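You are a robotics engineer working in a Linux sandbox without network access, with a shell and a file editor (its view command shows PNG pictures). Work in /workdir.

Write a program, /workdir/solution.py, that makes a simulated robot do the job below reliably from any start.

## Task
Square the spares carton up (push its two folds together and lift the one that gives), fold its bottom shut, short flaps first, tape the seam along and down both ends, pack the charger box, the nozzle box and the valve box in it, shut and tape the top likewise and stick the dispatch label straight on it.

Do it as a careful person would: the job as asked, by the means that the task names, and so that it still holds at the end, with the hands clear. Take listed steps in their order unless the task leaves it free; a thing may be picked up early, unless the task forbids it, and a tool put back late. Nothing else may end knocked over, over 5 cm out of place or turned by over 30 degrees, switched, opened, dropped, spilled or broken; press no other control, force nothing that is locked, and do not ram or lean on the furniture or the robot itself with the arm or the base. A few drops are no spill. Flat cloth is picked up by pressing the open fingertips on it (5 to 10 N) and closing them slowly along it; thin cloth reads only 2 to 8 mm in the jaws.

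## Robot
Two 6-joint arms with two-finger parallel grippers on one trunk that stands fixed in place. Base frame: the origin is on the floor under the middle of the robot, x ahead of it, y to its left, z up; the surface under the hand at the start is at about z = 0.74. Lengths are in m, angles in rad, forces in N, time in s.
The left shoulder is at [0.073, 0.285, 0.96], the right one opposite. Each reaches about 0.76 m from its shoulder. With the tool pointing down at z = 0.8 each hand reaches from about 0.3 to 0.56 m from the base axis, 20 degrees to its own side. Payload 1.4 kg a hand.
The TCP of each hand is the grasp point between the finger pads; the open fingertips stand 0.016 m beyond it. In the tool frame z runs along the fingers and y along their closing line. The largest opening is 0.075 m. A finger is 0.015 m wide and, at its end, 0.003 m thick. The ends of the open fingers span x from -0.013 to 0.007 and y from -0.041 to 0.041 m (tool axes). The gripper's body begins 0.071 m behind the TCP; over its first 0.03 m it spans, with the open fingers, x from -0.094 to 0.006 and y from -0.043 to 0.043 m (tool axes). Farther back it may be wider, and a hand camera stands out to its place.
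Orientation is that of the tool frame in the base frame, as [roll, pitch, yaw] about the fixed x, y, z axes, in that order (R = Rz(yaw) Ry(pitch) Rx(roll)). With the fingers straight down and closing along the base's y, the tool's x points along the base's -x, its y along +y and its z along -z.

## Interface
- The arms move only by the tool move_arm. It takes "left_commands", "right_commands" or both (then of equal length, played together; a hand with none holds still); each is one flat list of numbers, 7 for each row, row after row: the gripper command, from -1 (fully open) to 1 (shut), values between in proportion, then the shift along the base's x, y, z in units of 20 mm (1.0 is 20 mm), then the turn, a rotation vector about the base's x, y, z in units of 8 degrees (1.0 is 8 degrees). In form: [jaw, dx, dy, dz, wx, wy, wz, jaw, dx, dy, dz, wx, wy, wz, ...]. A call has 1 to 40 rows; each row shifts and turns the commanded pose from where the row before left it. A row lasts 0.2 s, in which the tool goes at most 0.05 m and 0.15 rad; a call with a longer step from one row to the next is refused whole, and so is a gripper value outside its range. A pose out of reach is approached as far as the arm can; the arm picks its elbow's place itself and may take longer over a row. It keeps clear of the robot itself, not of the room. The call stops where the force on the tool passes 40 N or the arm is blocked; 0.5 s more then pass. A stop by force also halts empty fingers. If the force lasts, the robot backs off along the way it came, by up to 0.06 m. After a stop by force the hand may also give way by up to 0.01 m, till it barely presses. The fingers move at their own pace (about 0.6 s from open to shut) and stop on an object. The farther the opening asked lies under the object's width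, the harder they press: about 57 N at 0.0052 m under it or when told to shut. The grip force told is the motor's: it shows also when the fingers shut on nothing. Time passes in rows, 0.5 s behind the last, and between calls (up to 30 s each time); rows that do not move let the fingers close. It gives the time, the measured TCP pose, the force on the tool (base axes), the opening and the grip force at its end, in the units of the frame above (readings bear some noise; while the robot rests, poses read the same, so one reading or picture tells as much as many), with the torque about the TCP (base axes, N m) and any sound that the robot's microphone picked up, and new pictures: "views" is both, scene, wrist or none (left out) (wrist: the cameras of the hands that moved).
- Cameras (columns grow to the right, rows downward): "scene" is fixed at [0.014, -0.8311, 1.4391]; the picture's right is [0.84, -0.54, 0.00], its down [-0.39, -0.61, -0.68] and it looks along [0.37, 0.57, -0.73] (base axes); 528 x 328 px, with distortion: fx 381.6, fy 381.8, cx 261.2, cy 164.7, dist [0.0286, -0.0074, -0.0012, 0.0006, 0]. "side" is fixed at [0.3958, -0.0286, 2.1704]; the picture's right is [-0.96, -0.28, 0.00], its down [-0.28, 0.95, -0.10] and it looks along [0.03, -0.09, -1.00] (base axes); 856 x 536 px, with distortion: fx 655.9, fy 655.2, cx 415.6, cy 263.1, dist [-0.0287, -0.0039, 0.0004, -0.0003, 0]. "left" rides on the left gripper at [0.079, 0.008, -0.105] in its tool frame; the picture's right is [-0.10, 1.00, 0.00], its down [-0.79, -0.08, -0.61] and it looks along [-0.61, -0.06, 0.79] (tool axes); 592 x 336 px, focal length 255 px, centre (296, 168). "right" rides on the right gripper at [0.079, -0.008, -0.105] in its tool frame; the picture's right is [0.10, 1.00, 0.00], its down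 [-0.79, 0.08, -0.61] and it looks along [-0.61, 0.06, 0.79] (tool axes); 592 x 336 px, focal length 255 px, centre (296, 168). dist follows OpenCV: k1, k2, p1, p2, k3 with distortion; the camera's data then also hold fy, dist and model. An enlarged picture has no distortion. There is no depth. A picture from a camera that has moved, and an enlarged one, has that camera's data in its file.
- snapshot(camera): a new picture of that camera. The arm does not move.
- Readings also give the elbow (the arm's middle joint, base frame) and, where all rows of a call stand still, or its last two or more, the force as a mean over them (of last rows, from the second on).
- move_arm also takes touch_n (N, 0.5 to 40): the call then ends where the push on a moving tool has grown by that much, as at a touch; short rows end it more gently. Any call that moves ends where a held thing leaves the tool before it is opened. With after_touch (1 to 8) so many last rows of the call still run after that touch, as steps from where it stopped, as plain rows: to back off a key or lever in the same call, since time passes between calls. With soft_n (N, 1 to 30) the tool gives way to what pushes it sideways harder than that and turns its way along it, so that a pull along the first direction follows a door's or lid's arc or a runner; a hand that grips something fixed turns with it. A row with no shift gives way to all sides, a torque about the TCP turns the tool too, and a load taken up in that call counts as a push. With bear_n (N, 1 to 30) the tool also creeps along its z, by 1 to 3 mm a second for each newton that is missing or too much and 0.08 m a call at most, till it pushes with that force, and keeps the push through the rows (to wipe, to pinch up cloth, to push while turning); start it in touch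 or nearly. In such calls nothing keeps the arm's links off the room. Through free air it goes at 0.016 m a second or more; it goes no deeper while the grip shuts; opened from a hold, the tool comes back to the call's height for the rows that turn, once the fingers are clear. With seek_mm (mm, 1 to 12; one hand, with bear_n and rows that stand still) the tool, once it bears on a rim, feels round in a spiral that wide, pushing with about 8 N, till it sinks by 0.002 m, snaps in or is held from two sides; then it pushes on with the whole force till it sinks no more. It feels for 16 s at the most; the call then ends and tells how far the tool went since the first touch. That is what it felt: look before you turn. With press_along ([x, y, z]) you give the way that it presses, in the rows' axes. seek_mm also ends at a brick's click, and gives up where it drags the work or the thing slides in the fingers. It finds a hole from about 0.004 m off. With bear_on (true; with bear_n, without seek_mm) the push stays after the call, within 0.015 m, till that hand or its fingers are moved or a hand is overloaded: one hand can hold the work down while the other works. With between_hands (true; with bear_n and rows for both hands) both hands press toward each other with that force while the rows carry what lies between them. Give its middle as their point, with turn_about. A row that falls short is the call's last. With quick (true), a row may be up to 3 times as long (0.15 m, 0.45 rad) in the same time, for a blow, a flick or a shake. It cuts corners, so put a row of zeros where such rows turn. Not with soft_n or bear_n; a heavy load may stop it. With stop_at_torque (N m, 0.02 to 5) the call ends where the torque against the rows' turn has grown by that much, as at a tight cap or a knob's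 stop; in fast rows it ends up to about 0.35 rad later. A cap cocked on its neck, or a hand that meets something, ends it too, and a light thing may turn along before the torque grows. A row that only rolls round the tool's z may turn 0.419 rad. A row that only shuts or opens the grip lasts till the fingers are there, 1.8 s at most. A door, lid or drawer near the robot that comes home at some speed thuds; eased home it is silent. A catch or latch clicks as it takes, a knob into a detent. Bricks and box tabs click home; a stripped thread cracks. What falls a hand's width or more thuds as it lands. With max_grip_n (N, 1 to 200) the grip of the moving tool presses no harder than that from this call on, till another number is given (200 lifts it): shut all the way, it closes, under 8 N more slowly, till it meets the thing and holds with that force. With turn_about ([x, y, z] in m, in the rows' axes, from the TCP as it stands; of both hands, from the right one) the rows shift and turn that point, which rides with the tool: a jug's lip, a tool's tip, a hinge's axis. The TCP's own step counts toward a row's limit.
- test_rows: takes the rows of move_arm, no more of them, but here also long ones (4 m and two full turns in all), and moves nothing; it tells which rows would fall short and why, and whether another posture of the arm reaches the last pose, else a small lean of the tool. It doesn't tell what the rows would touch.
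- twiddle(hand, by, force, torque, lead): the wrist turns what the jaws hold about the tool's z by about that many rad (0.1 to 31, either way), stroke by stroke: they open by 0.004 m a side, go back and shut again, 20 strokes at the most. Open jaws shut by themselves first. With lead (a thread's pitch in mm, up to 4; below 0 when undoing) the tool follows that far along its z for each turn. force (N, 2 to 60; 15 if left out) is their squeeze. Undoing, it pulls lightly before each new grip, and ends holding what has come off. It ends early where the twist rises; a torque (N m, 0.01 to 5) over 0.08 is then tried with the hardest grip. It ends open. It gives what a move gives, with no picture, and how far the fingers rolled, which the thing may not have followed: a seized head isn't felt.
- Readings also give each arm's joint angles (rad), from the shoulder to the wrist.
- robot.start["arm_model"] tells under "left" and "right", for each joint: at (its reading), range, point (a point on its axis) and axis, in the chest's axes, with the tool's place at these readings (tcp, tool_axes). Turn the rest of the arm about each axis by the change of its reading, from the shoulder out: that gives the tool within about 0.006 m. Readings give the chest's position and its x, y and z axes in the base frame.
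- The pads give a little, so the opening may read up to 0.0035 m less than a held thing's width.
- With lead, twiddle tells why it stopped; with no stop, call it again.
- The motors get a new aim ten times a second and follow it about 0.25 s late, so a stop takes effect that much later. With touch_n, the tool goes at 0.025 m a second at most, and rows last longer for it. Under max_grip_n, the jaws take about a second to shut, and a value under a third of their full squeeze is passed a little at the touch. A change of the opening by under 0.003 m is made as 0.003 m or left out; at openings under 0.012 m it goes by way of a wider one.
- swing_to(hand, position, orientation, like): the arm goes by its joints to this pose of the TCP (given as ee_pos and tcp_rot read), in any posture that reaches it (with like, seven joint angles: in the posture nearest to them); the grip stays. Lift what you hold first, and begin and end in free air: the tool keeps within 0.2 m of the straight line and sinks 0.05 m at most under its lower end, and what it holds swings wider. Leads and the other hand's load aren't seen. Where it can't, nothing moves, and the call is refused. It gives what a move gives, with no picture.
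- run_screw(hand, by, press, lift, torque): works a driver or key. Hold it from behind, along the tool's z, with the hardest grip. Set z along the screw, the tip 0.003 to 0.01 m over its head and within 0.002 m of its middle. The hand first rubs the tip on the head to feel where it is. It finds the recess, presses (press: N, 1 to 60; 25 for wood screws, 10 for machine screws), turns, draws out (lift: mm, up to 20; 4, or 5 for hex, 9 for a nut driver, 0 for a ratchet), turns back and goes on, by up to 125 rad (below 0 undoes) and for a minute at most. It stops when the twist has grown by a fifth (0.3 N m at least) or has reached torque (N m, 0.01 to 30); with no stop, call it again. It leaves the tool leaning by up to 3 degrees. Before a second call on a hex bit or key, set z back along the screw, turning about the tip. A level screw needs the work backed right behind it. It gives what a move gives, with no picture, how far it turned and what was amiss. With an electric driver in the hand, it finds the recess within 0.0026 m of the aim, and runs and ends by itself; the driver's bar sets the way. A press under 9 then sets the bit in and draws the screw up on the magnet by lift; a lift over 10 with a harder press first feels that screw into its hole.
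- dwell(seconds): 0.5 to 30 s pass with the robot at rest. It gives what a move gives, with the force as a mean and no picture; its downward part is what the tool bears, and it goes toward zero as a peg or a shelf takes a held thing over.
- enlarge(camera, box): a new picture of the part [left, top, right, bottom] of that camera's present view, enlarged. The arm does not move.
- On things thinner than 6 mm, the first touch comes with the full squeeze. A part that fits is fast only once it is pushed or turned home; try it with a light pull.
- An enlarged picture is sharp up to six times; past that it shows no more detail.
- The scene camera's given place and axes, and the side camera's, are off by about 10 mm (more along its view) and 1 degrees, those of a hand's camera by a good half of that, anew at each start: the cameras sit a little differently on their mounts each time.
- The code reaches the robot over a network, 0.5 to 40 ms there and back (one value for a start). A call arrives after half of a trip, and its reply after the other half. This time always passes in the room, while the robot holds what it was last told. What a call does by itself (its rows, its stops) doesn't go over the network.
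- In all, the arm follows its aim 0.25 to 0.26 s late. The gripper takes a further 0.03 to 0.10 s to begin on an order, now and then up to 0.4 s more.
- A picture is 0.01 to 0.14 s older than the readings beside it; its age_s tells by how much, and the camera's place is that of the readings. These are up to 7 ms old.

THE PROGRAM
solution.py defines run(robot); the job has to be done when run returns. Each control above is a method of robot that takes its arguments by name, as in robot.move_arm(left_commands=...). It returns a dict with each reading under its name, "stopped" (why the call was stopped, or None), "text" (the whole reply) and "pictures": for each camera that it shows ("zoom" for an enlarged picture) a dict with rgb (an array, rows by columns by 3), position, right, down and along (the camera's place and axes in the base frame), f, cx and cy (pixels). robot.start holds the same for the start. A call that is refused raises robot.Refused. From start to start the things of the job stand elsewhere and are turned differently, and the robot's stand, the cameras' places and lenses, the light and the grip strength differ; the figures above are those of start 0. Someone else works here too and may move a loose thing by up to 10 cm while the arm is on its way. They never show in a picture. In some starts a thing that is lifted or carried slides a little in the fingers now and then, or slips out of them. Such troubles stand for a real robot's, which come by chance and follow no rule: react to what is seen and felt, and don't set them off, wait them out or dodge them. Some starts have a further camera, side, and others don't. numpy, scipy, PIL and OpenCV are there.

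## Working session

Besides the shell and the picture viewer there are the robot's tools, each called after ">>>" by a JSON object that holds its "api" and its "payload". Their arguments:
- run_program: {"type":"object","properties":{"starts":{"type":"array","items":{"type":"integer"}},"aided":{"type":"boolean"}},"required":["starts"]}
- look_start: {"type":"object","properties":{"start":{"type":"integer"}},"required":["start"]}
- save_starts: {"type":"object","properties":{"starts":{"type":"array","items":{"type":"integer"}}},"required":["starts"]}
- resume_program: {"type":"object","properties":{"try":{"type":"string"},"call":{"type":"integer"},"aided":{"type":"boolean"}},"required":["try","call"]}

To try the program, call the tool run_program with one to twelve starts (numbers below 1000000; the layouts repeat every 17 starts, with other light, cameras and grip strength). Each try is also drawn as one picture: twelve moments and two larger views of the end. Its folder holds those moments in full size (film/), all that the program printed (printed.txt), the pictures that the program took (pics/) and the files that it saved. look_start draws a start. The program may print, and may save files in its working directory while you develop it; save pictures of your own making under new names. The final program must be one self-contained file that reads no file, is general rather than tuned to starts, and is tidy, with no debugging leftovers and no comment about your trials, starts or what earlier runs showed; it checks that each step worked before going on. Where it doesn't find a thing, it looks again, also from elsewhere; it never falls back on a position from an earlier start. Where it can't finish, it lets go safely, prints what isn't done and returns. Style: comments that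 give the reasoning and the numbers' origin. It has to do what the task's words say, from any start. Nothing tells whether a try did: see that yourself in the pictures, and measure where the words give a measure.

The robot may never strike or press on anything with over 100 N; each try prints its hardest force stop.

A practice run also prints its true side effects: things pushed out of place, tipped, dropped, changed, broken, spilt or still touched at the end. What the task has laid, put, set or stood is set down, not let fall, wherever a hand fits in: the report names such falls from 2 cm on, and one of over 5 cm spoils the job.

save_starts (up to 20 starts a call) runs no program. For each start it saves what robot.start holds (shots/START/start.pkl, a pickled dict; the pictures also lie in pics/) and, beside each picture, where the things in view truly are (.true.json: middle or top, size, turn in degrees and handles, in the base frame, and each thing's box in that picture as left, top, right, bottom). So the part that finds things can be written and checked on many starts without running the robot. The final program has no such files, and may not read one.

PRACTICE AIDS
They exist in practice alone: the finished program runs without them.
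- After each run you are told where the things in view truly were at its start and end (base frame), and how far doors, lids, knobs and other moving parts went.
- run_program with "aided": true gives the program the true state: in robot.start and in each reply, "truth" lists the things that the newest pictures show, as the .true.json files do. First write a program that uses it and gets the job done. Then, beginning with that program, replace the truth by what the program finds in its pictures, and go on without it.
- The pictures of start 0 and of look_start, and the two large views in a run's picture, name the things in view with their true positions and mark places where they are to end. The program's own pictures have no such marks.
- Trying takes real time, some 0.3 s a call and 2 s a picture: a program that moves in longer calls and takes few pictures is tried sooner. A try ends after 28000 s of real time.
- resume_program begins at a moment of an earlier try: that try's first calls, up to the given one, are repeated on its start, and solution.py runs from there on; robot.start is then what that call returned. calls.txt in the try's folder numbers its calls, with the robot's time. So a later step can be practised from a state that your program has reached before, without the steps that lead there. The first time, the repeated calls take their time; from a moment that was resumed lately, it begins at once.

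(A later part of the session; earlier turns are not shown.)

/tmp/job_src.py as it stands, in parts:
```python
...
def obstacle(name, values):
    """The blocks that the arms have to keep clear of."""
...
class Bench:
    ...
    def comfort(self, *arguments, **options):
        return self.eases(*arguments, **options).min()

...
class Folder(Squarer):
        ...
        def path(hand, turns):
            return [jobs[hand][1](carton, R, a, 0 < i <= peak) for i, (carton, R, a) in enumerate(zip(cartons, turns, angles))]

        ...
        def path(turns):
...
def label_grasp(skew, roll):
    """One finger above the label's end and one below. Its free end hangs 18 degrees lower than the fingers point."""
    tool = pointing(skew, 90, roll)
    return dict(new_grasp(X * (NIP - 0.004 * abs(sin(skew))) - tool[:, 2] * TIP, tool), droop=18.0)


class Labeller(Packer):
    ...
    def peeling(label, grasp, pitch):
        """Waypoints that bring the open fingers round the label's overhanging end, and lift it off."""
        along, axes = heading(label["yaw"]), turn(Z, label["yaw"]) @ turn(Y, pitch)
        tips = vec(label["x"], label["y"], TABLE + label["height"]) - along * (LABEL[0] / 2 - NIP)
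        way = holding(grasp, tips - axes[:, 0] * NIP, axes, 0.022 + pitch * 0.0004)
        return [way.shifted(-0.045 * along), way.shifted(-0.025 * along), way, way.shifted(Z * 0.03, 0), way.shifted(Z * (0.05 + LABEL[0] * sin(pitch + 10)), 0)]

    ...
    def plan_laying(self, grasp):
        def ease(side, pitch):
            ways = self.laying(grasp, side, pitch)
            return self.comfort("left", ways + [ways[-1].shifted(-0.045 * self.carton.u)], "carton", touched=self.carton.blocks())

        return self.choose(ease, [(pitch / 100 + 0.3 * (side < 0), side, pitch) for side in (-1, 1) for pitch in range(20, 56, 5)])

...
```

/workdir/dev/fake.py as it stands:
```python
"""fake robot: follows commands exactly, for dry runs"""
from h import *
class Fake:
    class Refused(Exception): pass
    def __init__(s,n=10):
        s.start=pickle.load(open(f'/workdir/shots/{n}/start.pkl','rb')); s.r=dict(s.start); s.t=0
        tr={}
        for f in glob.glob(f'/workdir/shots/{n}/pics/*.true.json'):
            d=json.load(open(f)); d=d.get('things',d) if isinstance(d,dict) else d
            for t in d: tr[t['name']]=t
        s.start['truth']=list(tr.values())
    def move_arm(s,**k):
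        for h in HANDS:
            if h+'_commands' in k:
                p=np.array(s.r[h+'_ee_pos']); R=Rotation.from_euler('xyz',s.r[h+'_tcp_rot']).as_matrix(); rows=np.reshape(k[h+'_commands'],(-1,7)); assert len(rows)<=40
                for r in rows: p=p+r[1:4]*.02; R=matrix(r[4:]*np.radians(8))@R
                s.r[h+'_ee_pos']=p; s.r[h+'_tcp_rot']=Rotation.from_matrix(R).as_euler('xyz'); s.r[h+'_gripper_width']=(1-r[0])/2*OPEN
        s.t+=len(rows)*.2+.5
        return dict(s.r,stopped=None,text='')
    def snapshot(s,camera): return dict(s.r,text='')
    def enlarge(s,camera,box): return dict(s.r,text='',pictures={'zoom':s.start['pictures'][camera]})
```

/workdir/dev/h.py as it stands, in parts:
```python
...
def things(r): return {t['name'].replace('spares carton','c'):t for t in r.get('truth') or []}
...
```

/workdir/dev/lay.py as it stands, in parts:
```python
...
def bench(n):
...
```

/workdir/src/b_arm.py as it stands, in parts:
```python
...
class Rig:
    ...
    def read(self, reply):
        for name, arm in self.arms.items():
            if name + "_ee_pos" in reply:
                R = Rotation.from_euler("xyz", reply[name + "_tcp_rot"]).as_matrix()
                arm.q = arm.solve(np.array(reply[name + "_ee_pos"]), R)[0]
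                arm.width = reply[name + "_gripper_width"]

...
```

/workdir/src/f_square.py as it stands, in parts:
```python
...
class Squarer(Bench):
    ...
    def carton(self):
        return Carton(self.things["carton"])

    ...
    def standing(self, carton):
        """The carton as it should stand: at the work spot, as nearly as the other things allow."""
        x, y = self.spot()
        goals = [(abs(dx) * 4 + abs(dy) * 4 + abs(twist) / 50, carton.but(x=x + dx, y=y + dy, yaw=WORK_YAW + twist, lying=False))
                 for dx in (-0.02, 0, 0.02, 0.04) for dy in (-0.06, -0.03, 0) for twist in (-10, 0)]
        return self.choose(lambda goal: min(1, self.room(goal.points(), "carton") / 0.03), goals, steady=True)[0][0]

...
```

```bash
cd /workdir; python - <<'EOF'
import glob,re
for f in sorted(glob.glob('runs/08[45]*/log.txt')):
    L=open(f).read().split('\n'); last=''; o=[]
    for l in L:
        m=re.match(r'\[(\d+) (\d+)s\] (.*)',l)
        if not m: continue
        x=m[3]
        if x.startswith('box ') or x.startswith('relay'): plan=re.sub(r'\s+',' ',x.split('|')[0]).replace(' box','').replace('. ',' ')[:62]
        if x.startswith('take ['): last=plan; t0=int(m[2])
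        if x.startswith('held') and last: o.append('  %-62s %2ds %s'%(last,int(m[2])-t0,re.sub(r'\s+',' ',x[5:])[:80])); last=''
    print(f[5:16]); print('\n'.join(o))
EOF
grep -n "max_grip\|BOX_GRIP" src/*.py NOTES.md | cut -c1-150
```

```text
084_start0/
  relay 0.395 0.005 -10 (0, 0) 1                                 10s slid [3. 1. 5.] turned [-0. -2. 0.] (0.87 61) | vs truth [18. 5. -1.]
  box right [ 0.06 32 1 10 8 ] (0, 0) 1.0                         8s slid [-0. -1. 4.] turned [-0. -1. -0.] (0.87 76) | vs truth [16. -2. -2.]
  box nozzle right [ 0.06 32 1 16 0 ] (180, 0) 0.859             11s slid [ 0. -1. 2.] turned [-0. -1. -0.] (0.99 70) | vs truth [16. -3. -2.]
  box valve right [ 0.06 32 1 10 0 ] (180, 0) 1.0                12s slid [ 3. -0. 6.] turned [-0. -4. 0.] (0.80 32) | vs truth [17. -3. -3.]
084_start2/
  relay 0.395 0.075 -40 (180, 0) 1                                9s slid [-2. 0. 5.] turned [-0. -2. -0.] (0.92 65) | vs truth [-1. 5. -5.]
  box right [0.03 8 1 4 0 ] (0, 12) 0.695                         9s slid [-5. 0. 6.] turned [ 1. -2. 1.] (0.61 70) | vs truth [ 3. 4. -6.]
  box nozzle right [ 0.015 8 -1 16 8 ] (180, 0) 1.0              11s slid [-2. 1. -0.] turned [-0. 1. 0.] (0.90 64) | vs truth [-2. 3. -2.]
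  box valve right [ 0.06 40 1 4 0 ] (180, 0) 1.0                 12s slid [-6. -0. 8.] turned [-0. -5. -0.] (0.59 24) | vs truth [ 6. -10. -3.]
084_start3/
  relay 0.395 0.18 -10 (180, 0) 0.884                             7s slid [-14. 0. 7.] turned [-0. 5. 0.] (0.51 41) | vs truth [ 16. -1. -10.]
  box right [0.03 8 1 4 0 ] (180, -12) 0.789                     14s slid [-5. 1. 15.] turned [-1. 0. -0.] (0.73 91) | vs truth [ 3. -6. -2.]
  box nozzle right [ 0.06 40 1 16 8 ] (180, 0) 1.0                9s slid [7. 1. 2.] turned [ 0. 1. -0.] (0.89 66) | vs truth [ 4. -4. 0.]
  relay 0.395 0.005 -10 (0, 12) 0.938                            16s slid [ 8. -0. 3.] turned [ 0. 1. -0.] (0.70 33) | vs truth [ 7. -2. 3.]
  relay 0.43 0.04 -10 (0, 12) 1                                   9s slid [-0. -0. 6.] turned [ 0. 13. 0.] (0.66 35) | vs truth [ 7. -1. 4.]
  box right [ 0.06 40 1 4 0 ] (0, 0) 1.0                          8s slid [ 6. 0. -2.] turned [ 0. -0. -0.] (0.74 35) | vs truth [-0. 3. 2.]
084_start6/
  box charger right [0.03 8 1 4 0 ] (180, 0) 1.0                  9s slid [-3. 1. -7.] turned [-0. -4. 1.] (0.67 61) | vs truth [-3. 3. -3.]
  relay 0.43 0.005 -40 (0, 12) 0.195                             11s slid [ 4. -0. 8.] turned [ 0. -3. -0.] (0.76 59) | vs truth [-3. 5. -7.]
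  box right [ 0.06 40 1 16 8 ] (0, 0) 1.0                         9s slid [-3. 1. -3.] turned [ 0. -0. 1.] (0.93 54) | vs truth [-3. 1. -3.]
  box valve left [ 0.06 56 1 4 -8 ] (0, 0) 0.953                  9s slid [ 4. -0. 1.] turned [ 0. -1. -0.] (0.74 35) | vs truth [ 2. 5. -4.]
084_start7/

084_start8/

085_start0/

085_start10
  relay 0.36 0.005 -10 (0, 0) 1                                  12s slid [2. 0. 1.] turned [ 0. -1. -0.] (0.75 86) | vs truth [-8. 3. -2.]
  box right [0.03 8 1 4 0 ] (0, -12) 0.96                        10s slid [ 1. -1. 11.] turned [-0. -3. 0.] (0.98 113) | vs truth [-9. 2. -1.]
  box nozzle right [ 0.06 40 1 16 8 ] (180, 0) 1.0               11s slid [ 6. -0. 1.] turned [ 0. -4. -0.] (0.82 67) | vs truth [-8. -0. -0.]
  box valve right [ 0.06 40 1 4 0 ] (180, 0) 1.0                 13s slid [-2. 0. -4.] turned [0. 7. 0.] (0.62 26) | vs truth [-9. 7. 4.]
085_start4/
  box charger right [0.03 8 1 4 0 ] (180, -12) 0.728             11s slid [11. 1. 4.] turned [-1. -0. 0.] (0.62 61) | vs truth [-2. -1. -2.]
  relay 0.395 0.005 -10 (0, 0) 1                                 10s slid [6. 0. 5.] turned [ 0. -0. 1.] (0.45 33) | vs truth [-2. 5. -3.]
  box right [ 0.06 40 1 16 8 ] (0, 0) 1.0                        10s slid [2. 1. 3.] turned [ 0. -1. -0.] (0.93 62) | vs truth [ 1. -1. -1.]
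  relay 0.395 0.005 -10 (180, 0) 1                               10s slid [-10. -0. 7.] turned [-0. 1. 0.] (0.60 32) | vs truth [5. 2. 6.]
  box right [ 0.06 32 1 10 0 ] (0, 0) 1.0                        10s slid [4. 0. 2.] turned [ 0. -1. -0.] (0.78 36) | vs truth [-1. 2. -1.]
085_start7/
  relay 0.29 0.18 -100 (165, 12) 0.938                           10s slid [-19. 0. 16.] turned [ -0. -10. 0.] (0.46 49) | vs truth [ 2. 5. -4.]
085_start8/
  box charger left [ 0.045 48 1 4 -8 ] (180, 0) 1.0              10s slid [11. -1. 7.] turned [-1. -0. -0.] (0.71 70) | vs truth [ 7. 3. -3.]
  box nozzle right [ 0.045 24 1 16 0 ] (180, 12) 1.0             12s slid [8. 1. 1.] turned [ 1. -2. 0.] (0.72 50) | vs truth [ 4. 2. -3.]
  box valve right [ 0.045 16 -1 4 0 ] (180, 12) 0.316            11s slid [-2. -1. 2.] turned [ 0. -7. -0.] (0.71 52) | vs truth [ 4. 3. -3.]
085_start9/
  box charger right [ 0.045 16 1 4 0 ] (0, 12) 0.7               10s slid [ 0. 2. -1.] turned [ 1. -1. 1.] (0.71 67) | vs truth [ 6. 1. -1.]
  relay 0.395 0.005 -10 (0, 0) 1                                 11s slid [10. -0. 6.] turned [-0. 0. -1.] (0.75 54) | vs truth [ 1. 3. -5.]
  box right [ 0.06 40 1 16 8 ] (0, 0) 1.0                        11s slid [ 1. 1. -2.] turned [ 0. -0. 0.] (0.71 63) | vs truth [ 6. -0. 1.]
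  relay 0.395 0.005 -10 (180, 0) 1                               10s slid [-2. 0. 5.] turned [-0. 6. -0.] (0.74 25) | vs truth [ 1. 4. -0.]
  box right [ 0.06 40 1 4 0 ] (0, 0) 1.0                         11s slid [21. -0. -1.] turned [ 0. -26. -0.] (0.61 38) | vs truth [ 1. 6. -10.]
src/b_arm.py:345:        self.play({name: [(arm.aim, opening, arm.push)] * 4}, max_grip_n=force)
src/i_pack.py:9:BOX_GRIP = 12                   # N: ample for 0.3 kg, and no danger to a light box
src/i_pack.py:156:        if abs(self.rig.grip(hand, 0, BOX_GRIP) - width) > 0.008:
```

```bash
cd /workdir; cat src/j_label.py; dev/G 085_start8 1034 1066 200 | cut -c1-200; dev/P 085_start8 1040 1065 | cut -c1-400
```

```text
# ---------------------------------------------------------------------------------------------
# The label
# ---------------------------------------------------------------------------------------------

NIP = 0.014         # the fingertips come this far over the label's end; 20 mm of it stand out from the feeder
LANE = 0.044        # from the seam to the label's middle: it lies along one long flap, as the leaflet shows


def label_model(values):
    return [(top_face(placed(values, (0, 0), (*LABEL, values["height"]))), values["paint"])]


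def spine(droop):
    """Four points along the middle of the label as it hangs from one end, in its own axes. It bends like a beam."""
    return np.cumsum([np.zeros(3)] + [LABEL[0] / 3 * vec(cos(a), 0, -sin(a)) for a in droop * vec(0.3, 0.85, 1)], axis=0)


def label_parts(origin, axes, droop):
    edges = origin + (spine(droop)[:, None] + np.outer((-0.5, 0.5), Y) * LABEL[1]) @ axes.T
    return [(edges[i:i + 2].reshape(4, 3), "white") for i in range(3)]


def label_grasp(skew, roll):
    """One finger above the label's end and one below. Its free end hangs 18 degrees lower than the fingers point."""
    tool = pointing(skew, 90, roll)
    return dict(new_grasp(X * (NIP - 0.004 * abs(sin(skew))) - tool[:, 2] * TIP, tool), droop=18.0)


class Labeller(Packer):
    """Takes the label off its feeder with the left hand and sticks it on."""

    def see_label(self, views, values, support):
        """The label's values as it lies flat on the feeder or the carton; None if it is not there."""
        for view in views:
            view.screens = self.blocks(support)
        # In a bright picture the feeder's grey passes for white.
        label = max((fit(views, label_model, dict(values, paint=paint), dict(NEAR_SPREAD, height=0.004)) for paint in ("white", "bright white")), key=Fit.merit)
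        self.note("label", vec(*[label[k] for k in ("x", "y", "yaw", "height")]), label.support, label.count, truth=False)
        return label if label.support > 0.4 else None

    @staticmethod
    def peeling(label, grasp, pitch):
        """Waypoints that bring the open fingers round the label's overhanging end, and lift it off."""
        along, axes = heading(label["yaw"]), turn(Z, label["yaw"]) @ turn(Y, pitch)
        tips = vec(label["x"], label["y"], TABLE + label["height"]) - along * (LABEL[0] / 2 - NIP)
        way = holding(grasp, tips - axes[:, 0] * NIP, axes, 0.022 + pitch * 0.0004)
        return [way.shifted(-0.045 * along), way.shifted(-0.025 * along), way, way.shifted(Z * 0.03, 0), way.shifted(Z * (0.05 + LABEL[0] * sin(pitch + 10)), 0)]

    def laying(self, grasp, side, pitch):
        """Waypoints that set the label's free end on the carton, and then swing the held end down about it to 15 mm above the top."""
        carton = self.carton
        axes = carton.axes @ turn(Y, pitch)
        end, chord = carton.top + carton.w * side * LANE + carton.u * LABEL[0] / 2, axes @ spine(grasp["droop"])[-1]
        ways = [holding(grasp, end - chord + Z * height, axes) for height in (0.05, 0.015, 0)]
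        for share in (0.25, 0.5, 0.75, 1):
            slope = np.interp(share, (0, 1), (np.degrees(np.arcsin(-unit(chord)[2])), 10))
            ways.append(holding(grasp, end - (norm(chord) - 0.003 * share) * (carton.u * cos(slope) - Z * sin(slope)), axes))
        return ways

    def plan_laying(self, grasp):
        def ease(side, pitch):
            ways = self.laying(grasp, side, pitch)
            return self.comfort("left", ways + [ways[-1].shifted(-0.045 * self.carton.u)], "carton", touched=self.carton.blocks())

        return self.choose(ease, [(pitch / 100 + 0.3 * (side < 0), side, pitch) for side in (-1, 1) for pitch in range(20, 56, 5)])

    def plan_peeling(self, label):
        """The grasp and pitch that suit both the feeder and the carton best, and how well they do."""
        def ease(grasp, pitch, laying_ease):
            return min(self.comfort("left", self.peeling(label, grasp, pitch), "feeder", touched=obstacle("feeder", label)[:1]), laying_ease)

        grasps = [(abs(skew) / 100, label_grasp(skew, roll)) for skew in range(-75, 31, 15) for roll in (90, -90)]
        grasps = [(cost, grasp, self.plan_laying(grasp)[1]) for cost, grasp in grasps]
        (grasp, pitch, _), best = self.choose(ease, [(cost + pitch / 80, grasp, pitch, e) for cost, grasp, e in grasps for pitch in range(5, 66, 5)])
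        return grasp, pitch, best

    def take_label(self):
        rig, left = self.rig, self.arms["left"]
        self.park("right")
        guess = dict(self.things["feeder"], height=FEEDER[2])
        middle = vec(guess["x"], guess["y"], TABLE + FEEDER[2])
        views = self.look("left", middle, 0.2, 3, (35, 55, 78))
        self.refit("feeder", views + self.zooms(middle, 0.3))
        label = self.see_label(views, dict(guess, **self.things["feeder"]), "feeder")
        if not label:
            raise Trouble("the label is not on its feeder")
        grasp, pitch, ease = self.plan_peeling(label)
        self.note("peel", grasp["tool"][:, 2], grasp["tool"][:, 0], pitch, ease, truth=False)
        before, near, way, *lifts = self.peeling(label, grasp, pitch)
        self.travel("left", before)
        self.glance("feeder", "left")
        rig.move(speed=0.05, left=near)
        rig.trim("left")
        rig.move(speed=0.03, left=way)
        rig.trim("left")
        rig.grip("left", 0)
        rig.move(speed=0.04, left=lifts)
        origin, axes = held(grasp)
        left.cargo = Block(origin + axes @ vec(0.065, 0, -0.015), axes, (0.11, 0.085, 0.035)).spheres(0.02)
        self.label = grasp

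    def see_held_label(self):
        """Measure how the label hangs from the fingers; None if it does not."""
        def model(values):
            origin, axes = held(values)
            return label_parts(p + R @ origin, R @ axes, values["droop"])

        p, R, _ = self.arms["left"].true()
        middle = model(self.label)[1][0].mean(0)
        views = self.look("right", middle, 0.24, 2, (45, 60, 78), self.carton.u)
        self.glance("carton", "right")
        views += self.zooms(middle, 0.12)
        for view in views:
            view.screens = self.blocks()
        spread = dict(slid=vec(0.006, 0.002, 0.006), turned=vec(0.06, 0.12, 0.06), droop=10)
        best = fit(views, model, self.label, spread)
        self.note("hangs", best["slid"], np.degrees(best["turned"]), best["droop"], best.support, best.count, truth=False)
        return best if best.support > 0.4 else None

    def rubbing(self, side, R):
        """The right hand's waypoints: down onto the label's free half, and then to and fro all over it."""
        carton = self.carton

        def way(along, across, height, force):
            return tip_at(carton.top + carton.u * along + carton.w * (side * LANE + across) + Z * height, R, 0, -Z * force)

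        lanes = [way(along, across, 0.002, 4) for i, across in enumerate((0, 0.015, 0.03, -0.015, -0.03)) for along in (0.048, -0.048)[::(-1) ** i]]
        return [way(0.045, 0, 0.05, 0), way(0.035, 0, 0.012, 0), way(0.035, 0, 0.002, 5)] + lanes

    def steadying(self, side, R):
        """The left fingertips on the top, beyond the label's end."""
        return tip_at(self.carton.top + self.carton.w * side * LANE - self.carton.u * 0.1 + Z * 0.005, R, 0, -5 * Z)

    def plan_rubbing(self, side, last):
        """The right hand's axes for rubbing, while the left hand is at its last waypoint and then steadies the carton."""
        def ease(R):
            ways = self.rubbing(side, R)
            return min(self.comfort("right", part, "carton", touched=self.carton.blocks(), beside=[other])
                       for part, other in ((ways[:3], last), (ways[3:], self.steadying(side, last.R))))

        return self.choose(ease, hand_options(self.carton.yaw + 150, 20, 0, (25, 10, 30)))

    def stick_label(self):
        rig, (left, right) = self.rig, self.arms.values()
        cargo, left.cargo = left.cargo, left.cargo[:0]      # in these plans the label is meant to touch
        (side, pitch), ease = self.plan_laying(self.label)
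        (R,), rub_ease = self.plan_rubbing(side, self.laying(self.label, side, pitch)[-1])
        left.cargo = cargo
        self.note("lay", side, pitch, ease, wrap(bearing(R[:, 2]) - self.carton.yaw), np.degrees(np.arccos(-R[2, 2])), rub_ease, truth=False)
        self.travel("left", self.laying(self.label, side, pitch)[0])
        grasp = self.see_held_label()
        if not grasp:
            raise Trouble("the label is not in the fingers")
        ways, rubs = self.laying(grasp, side, pitch), self.rubbing(side, R)
        holding_down = self.steadying(side, ways[-1].R)
        rig.move(speed=0.05, left=ways[1])
        rig.trim("left")
        left.let_go()
        self.label, self.stuck = None, side
        try:
            rig.move(speed=0.02, left=ways[2])
            rig.move(speed=0.04, left=ways[3:])
            self.travel("right", rubs[0])
            rig.move(speed=0.05, right=rubs[1:3])
        finally:        # the glue holds on the lower finger too, so that is drawn out along the label
            rig.grip("left", 0.013)
            rig.move(speed=0.03, left=left.here().shifted(-0.04 * self.carton.u))
        rig.move(speed=0.05, left=[Way(holding_down.p + Z * 0.01, holding_down.R, 0), holding_down])
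        self.rub(rubs)

    def rub(self, ways):
        self.rig.move(speed=0.05, right=ways[3:])
        self.rig.move(**{hand: [arm.here(), arm.here().shifted(Z * 0.05)] for hand, arm in self.arms.items()})
        self.rubbed = True

    def rub_again(self):
        """Rub the label down, if a mishap came between laying and rubbing it."""
        self.park(*HANDS)
        steadying = self.steadying(self.stuck, pointing(self.carton.yaw, 50))
        (R,), _ = self.plan_rubbing(self.stuck, steadying)
        ways = self.rubbing(self.stuck, R)
        self.travel("left", steadying.shifted(Z * 0.04))
        self.travel("right", ways[0])
        self.glance("carton", *HANDS)
        self.rig.move(speed=0.05, left=[steadying.shifted(Z * 0.01), steadying], right=ways[1:3])
        self.rub(ways)

    def label_angle(self):
        """How far the label on the top is turned from the seam; None if it does not show there."""
        self.park("left")
        x, y, z = self.carton.top + self.carton.w * self.stuck * LANE
        views = self.look("right", vec(x, y, z), 0.25, 2, (60, 78)) + self.zooms(vec(x, y, z), 0.2)
        self.refit("carton", views)
        label = self.see_label(views, dict(x=x, y=y, yaw=self.carton.yaw, height=z - TABLE), "carton")
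        return label and wrap(label["yaw"] - self.carton.yaw, 180)
1034 is_taped carton 92 94 near 89 far 92 x 0.356 y -0.211 yaw -63 shear 90 sealed 1 (0.69 586) | sh 89 b -,90,-,- t 93,90,90,90 0.432,-0.173,0.792 yaw -64
1034 tape 7 6 7 7 6 7 7 7 7 6 6 6 6 7 7 6 6 6 6 6 7 8 8 6 6 6 7 7 7 
1034 DONE seal 1 
1043 take_label feeder x 0.377 y 0.088 yaw 5 (0.37 186) | fee -4,3,1(0.37 186)
1043 label [0.375 0.087 4.131 0.071] 0.89 121 
1043 peel [1 0 -0] [-0 1 -0] 65 1.0 
1048 glance feeder x 0.380 y 0.086 yaw 4 (0.58 163) | fee -1,2,0(0.58 163)
1054 DONE take_label 2 
1054 lay 1 20 1.0 150.0 20.0 1.0 
1062 glance carton 92 94 near 89 far 92 x 0.356 y -0.211 yaw -63 shear 90 sealed 1 (0.76 256) | sh 89 b 92,-,90,90 t 93,90,90,90 0.432,-0.173,0.792 yaw -64
1064 hangs [0.002 0 0 ] [-0.774 2.47 0.714] 15.431 0.004 1 
1064 trouble: the label is not in the fingers ['work:2733', 'attempt:2717', 'stick_label:2598']
[(1041, '1096_left.png'), (1042, '1097_zoom.png'), (1046, '1101_left.png'), (1047, '1102_zoom.png'), (1057, '1113_right.png'), (1059, '1115_right.png'), (1061, '1117_zoom.png'), (1062, '1118_zoom.png'), (1064, '1120_zoom.png')]
```

View /workdir/pics/a.png

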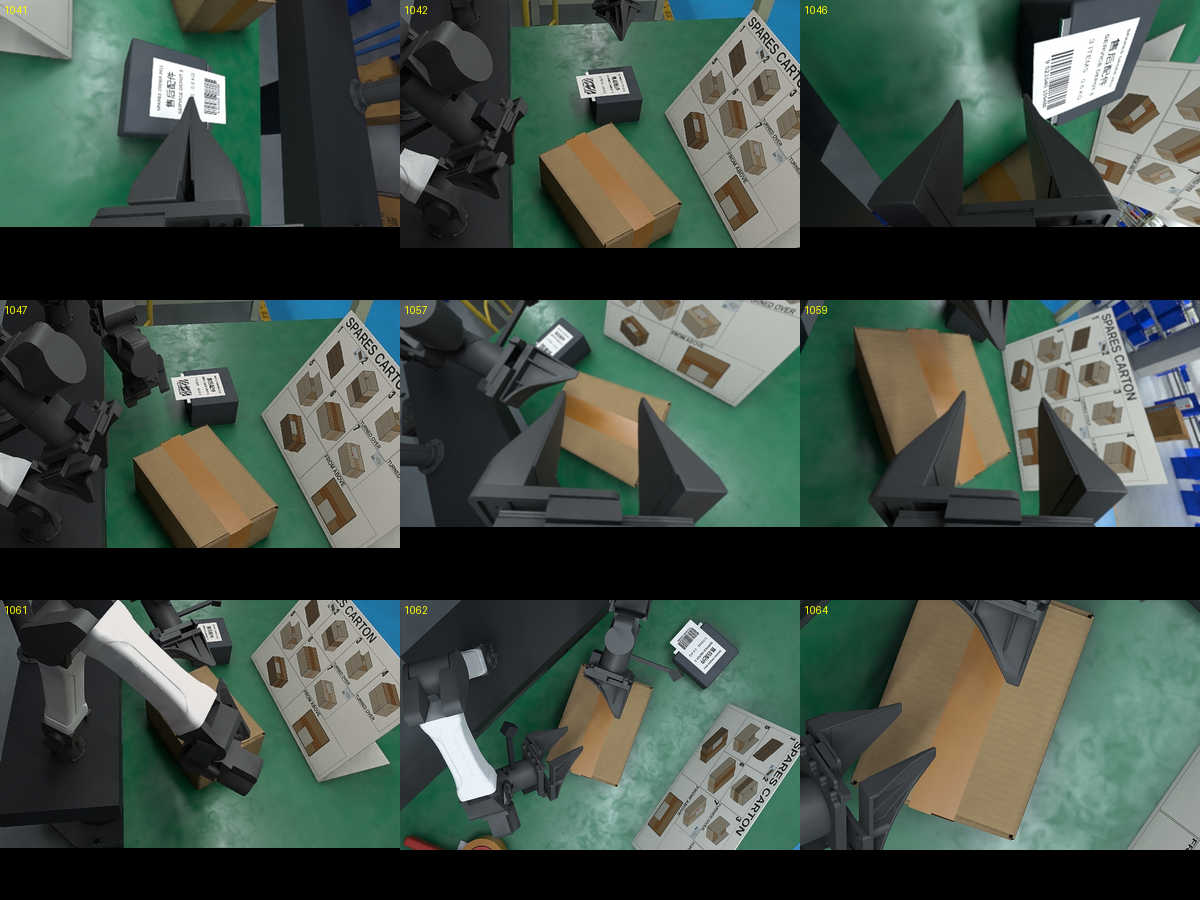

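```bash
cd /workdir; grep -h "peel \|\] label \|hangs" runs/08[45]*/log.txt | grep -v "0.004 1 " | cut -c1-110 | sed 's/  */ /g'; dev/J 085_start8 left 1046 1055 | cut -c1-160
```

```text
[999 1322s] label [0.525 0.026 0.348 0.075] 0.952 120 | |
[999 1322s] peel [ 0.966 -0.259 -0. ] [ 0.259 0.966 -0. ] 25 1.0 | |
[1020 1354s] hangs [0.007 0.001 0.003] [-2.663 -0.686 0.414] 19.291 0.925 198 | |
[1039 1403s] label [ 0.425 -0.198 -63.127 0.104] 1.0 184 | |
[1204 1616s] label [ 0.579 0.113 -32.882 0.075] 0.847 111 | |
[1204 1616s] peel [ 1. 0. -0.] [-0. -1. -0.] 20 1.0 | |
[1224 1644s] hangs [-0.001 0.001 -0. ] [ 2.786 -0.484 -0.513] 19.873 0.758 138 | |
[1243 1690s] label [ 0.458 -0.175 -62.66 0.104] 0.89 154 | |
[1198 1731s] label [ 0.577 -0.026 0.062 0.075] 0.692 90 | |
[1198 1731s] peel [ 0.866 -0.5 -0. ] [ 0.5 0.866 -0. ] 35 0.944 | |
[1218 1763s] hangs [0.002 0.002 0.001] [-1.451 -0.972 1.467] 16.75 0.913 157 | |
[1237 1812s] label [ 0.425 -0.203 -64.636 0.105] 1.0 156 | |
[1131 1457s] label [ 0.567 0.074 -0.782 0.071] 0.772 95 | |
[1131 1457s] peel [ 1. 0. -0.] [-0. 1. -0.] 15 1.0 | |
[1151 1488s] hangs [0. 0. 0.001] [-3.567 1.166 -0.712] 20.487 0.951 193 | |
[1170 1536s] label [ 0.425 -0.207 -62.916 0.104] 0.883 136 | |
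[1243 1611s] label [ 0.624 0.075 -0.523 0.068] 0.762 96 | |
[1243 1611s] peel [ 1. 0. -0.] [-0. 1. -0.] 15 1.0 | |
[1264 1644s] hangs [ 0.002 -0.001 0.003] [-2.417 0.995 -1.279] 19.591 0.792 183 | |
[1283 1690s] label [ 0.461 -0.195 -64.347 0.102] 0.923 168 | |
[1043 1412s] label [0.375 0.087 4.131 0.071] 0.89 121 | |
[1043 1412s] peel [ 1. 0. -0.] [-0. 1. -0.] 65 1.0 | |
[1106 1517s] hangs [ 0.005 -0. 0.002] [0.553 8.681 0.079] 20.138 0.026 6 | |
[1148 1586s] hangs [ 0.005 -0. 0.002] [0.477 9.304 0.272] 20.062 0.031 7 | |
[1190 1655s] hangs [ 0.001 0. -0.001] [-0.366 2.082 0.37 ] 16.854 0.018 4 | |
[1232 1724s] hangs [-0.006 -0.001 -0.003] [ 2.033 -4.446 -1.767] 24.714 0.005 1 | |
[1274 1793s] hangs [-0.006 -0.001 -0.003] [ 2.008 -4.458 -1.733] 24.651 0.005 1 | |
[1438 1985s] label [ 0.63 -0.021 0.277 0.073] 0.587 61 | |
[1438 1985s] peel [ 0.866 -0.5 -0. ] [-0.5 -0.866 -0. ] 20 0.708 | |
[1458 2012s] hangs [-0.001 -0.002 0.002] [ 0.474 -1.95 1.514] 20.375 0.831 133 | |
[1477 2060s] label [ 0.462 -0.193 -65.626 0.103] 0.885 161 | |
1049 move q  100   31  217   40  191  -55 |c-q   -9   16  -15   -9  -17  -18 |a-q   -3   -1   -1    9   -3   -4 | -+---- b    0    0    0    0    0    0 |    0 
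1050 trim q  100   32  216   42  191  -55 |c-q  -10   12   -8   10  -13  -16 |a-q   -1   -4    6  -12    4    1 | -+-+-- b   -3   -1   -1    4   -3   -4 |    0 
1051 move q   93   35  211   40  189  -62 |c-q   -7   14   -6  -24  -10  -18 |a-q    2   -2    9   -9    7    0 | -+---- b   -3   -1   -1    4   -3   -4 |    0 
1052 trim q   93   35  212   39  189  -63 |c-q   -5   12   16  -19   16  -14 |a-q    2   -2    0    5    2    4 | -++-+- b   -1   -3    3   -5    0   -5 |    0 
1053 grip q   93   35  212   39  189  -63 |c-q   -3   17   10  -21   18   -8 |a-q    3    3   -7    3    4    9 | -++-+- b   -1   -3    3   -5    0   -5 |    0 
1054 move q   93   14  170  102  189  -64 |c-q    0  -19  -15   17   16   -3 |a-q    7   -1   -3    4    2   15 | ---++- b   -1   -3    3   -5    0   -5 |    0 
1055 trave q  103   41  207  -60  145 -161 |c-q   -1   14   18  -27  -11  -11 |a-q   -7   -6    3    5    1    3 | o++--- b    0    0    0    0    0    0 |    0
```

```bash
cd /workdir; cat dev/lay.py | head -60; cat > /tmp/t.py <<'EOF'
import sys; sys.path.insert(0,'/workdir/dev')
from lay import *
for n in range(17):
    b=bench(n)
    for k in BOXES: b.things.pop(k)
    b.things['carton']=b.standing(b.carton.but(shear=90,sealed=True,lying=False,**dict.fromkeys(FLAPS,90.))).values
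    for a in b.arms.values(): a.q=a.aim=PARKED.copy()
    lab=dict(b.things['feeder'],height=FEEDER[2])
    o=''
    for skew in range(-75,31,15):
        best=None
        for pitch in range(5,66,5):
            e=max(min(b.comfort('left',b.peeling(lab,label_grasp(skew,r),pitch),'feeder',touched=obstacle('feeder',lab)[:1]),9) for r in (90,-90))
            if e>0.2: best=pitch; break
        o+=' %d:%s'%(skew,best or '-')
    if n==0: print('lay',[(s,r,round(b.plan_laying(label_grasp(s,r))[1],1)) for s in range(-75,31,15) for r in (90,-90)])
    print(n,'%.2f %.2f %4.0f'%(lab['x'],lab['y'],lab['yaw']),o,flush=True)
EOF
timeout 550 python /tmp/t.py
```

```text
"""a bench for layout n with everything where it truly is"""
from fake import *
TR=pickle.load(open('/workdir/dev/truths17.pkl','rb'))
EDGES=pickle.load(open('/workdir/dev/edges.pkl','rb')) if os.path.exists('/workdir/dev/edges.pkl') else {}
def bench(n):
    f=Fake(n); d=Dev(f); b=Top(d); T=TR[n]; b.unseen=[]; b.table_edges=EDGES.get(n,np.array([[-1.,0,.22],[0,1,-.4]]))
    v=lambda k,dy=0,**o:dict(x=T[k]['centre'][0],y=T[k]['centre'][1],yaw=wrap(T[k]['yaw']+dy),**o)
    b.things['feeder']=v('dispatch label',90)
    b.things['leaflet']=v('carton leaflet',90) if 'carton leaflet' in T else dict(x=.82,y=-.25,yaw=0)
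    b.things['gun']=v('red tape gun') if 'red tape gun' in T else dict(x=.52,y=-.6,yaw=10)
    for k,dy in(('charger box',0),('nozzle box',0),('valve box',90)): b.things[k]=v(k,dy,name=k)
    c=v('c') if 'c' in T else dict(x=.45,y=-.17,yaw=-90); u=heading(c['yaw'])
    b.things['carton']=flat_carton(c['x']+.085*u[0],c['y']+.085*u[1],c['yaw'])
    for a in b.arms.values(): a.q=PARKED.copy()
    b.rig.restart(False)
    for hd,a in b.arms.items(): p,R=a.chain(a.q)[:2]; f.r[hd+'_ee_pos']=p; f.r[hd+'_tcp_rot']=Rotation.from_matrix(R).as_euler('xyz')
    return b,dTraceback (most recent call last):
  File "/tmp/t.py", line 5, in <module>
    for k in BOXES: b.things.pop(k)
                    ^^^^^^^^
AttributeError: 'tuple' object has no attribute 'things'
```

```bash
cd /workdir; sed -i 's/b=bench(n)/b,_=bench(n)/' /tmp/t.py; timeout 550 python /tmp/t.py
```

```text
lay [(-75, 90, -5.6), (-75, -90, -7.1), (-60, 90, -3.5), (-60, -90, -1.1), (-45, 90, 0.6), (-45, -90, -0.2), (-30, 90, 0.8), (-30, -90, 0.9), (-15, 90, 1.0), (-15, -90, 1.0), (0, 90, 1.0), (0, -90, 1.0), (15, 90, 1.0), (15, -90, 1.0), (30, 90, 0.6), (30, -90, 1.0)]
0 0.51 0.05  -27  -75:- -60:45 -45:10 -30:15 -15:20 0:25 15:25 30:20
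1 0.56 0.09    0  -75:25 -60:15 -45:20 -30:20 -15:15 0:10 15:5 30:-
2 0.53 0.02    0  -75:30 -60:20 -45:25 -30:20 -15:15 0:60 15:- 30:-
3 0.57 0.12  -33  -75:- -60:- -45:30 -30:5 -15:10 0:15 15:20 30:20
4 0.63 0.07    0  -75:10 -60:5 -45:10 -30:15 -15:10 0:5 15:25 30:-
5 0.55 0.11  -18  -75:- -60:45 -45:10 -30:15 -15:20 0:20 15:15 30:10
6 0.58 -0.03    0  -75:20 -60:10 -45:15 -30:20 -15:25 0:- 15:- 30:-
7 0.36 0.08   -2  -75:65 -60:60 -45:60 -30:60 -15:- 0:- 15:65 30:-
8 0.38 0.08    4  -75:- -60:65 -45:55 -30:60 -15:55 0:50 15:50 30:-
9 0.63 -0.03    0  -75:5 -60:5 -45:5 -30:20 -15:25 0:30 15:- 30:-
10 0.58 0.07    0  -75:20 -60:10 -45:15 -30:20 -15:15 0:10 15:50 30:-
11 0.58 0.09  -29  -75:- -60:- -45:25 -30:5 -15:10 0:15 15:20 30:15
12 0.59 -0.01   11  -75:25 -60:15 -45:15 -30:25 -15:55 0:- 15:- 30:-
13 0.60 0.12    6  -75:20 -60:10 -45:20 -30:20 -15:15 0:10 15:5 30:30
14 0.58 0.06   -4  -75:15 -60:10 -45:15 -30:20 -15:15 0:10 15:55 30:-
15 0.66 0.02  -15  -75:- -60:5 -45:5 -30:5 -15:5 0:5 15:20 30:5
16 0.63 0.09    8  -75:15 -60:5 -45:15 -30:15 -15:10 0:5 15:25 30:-
```

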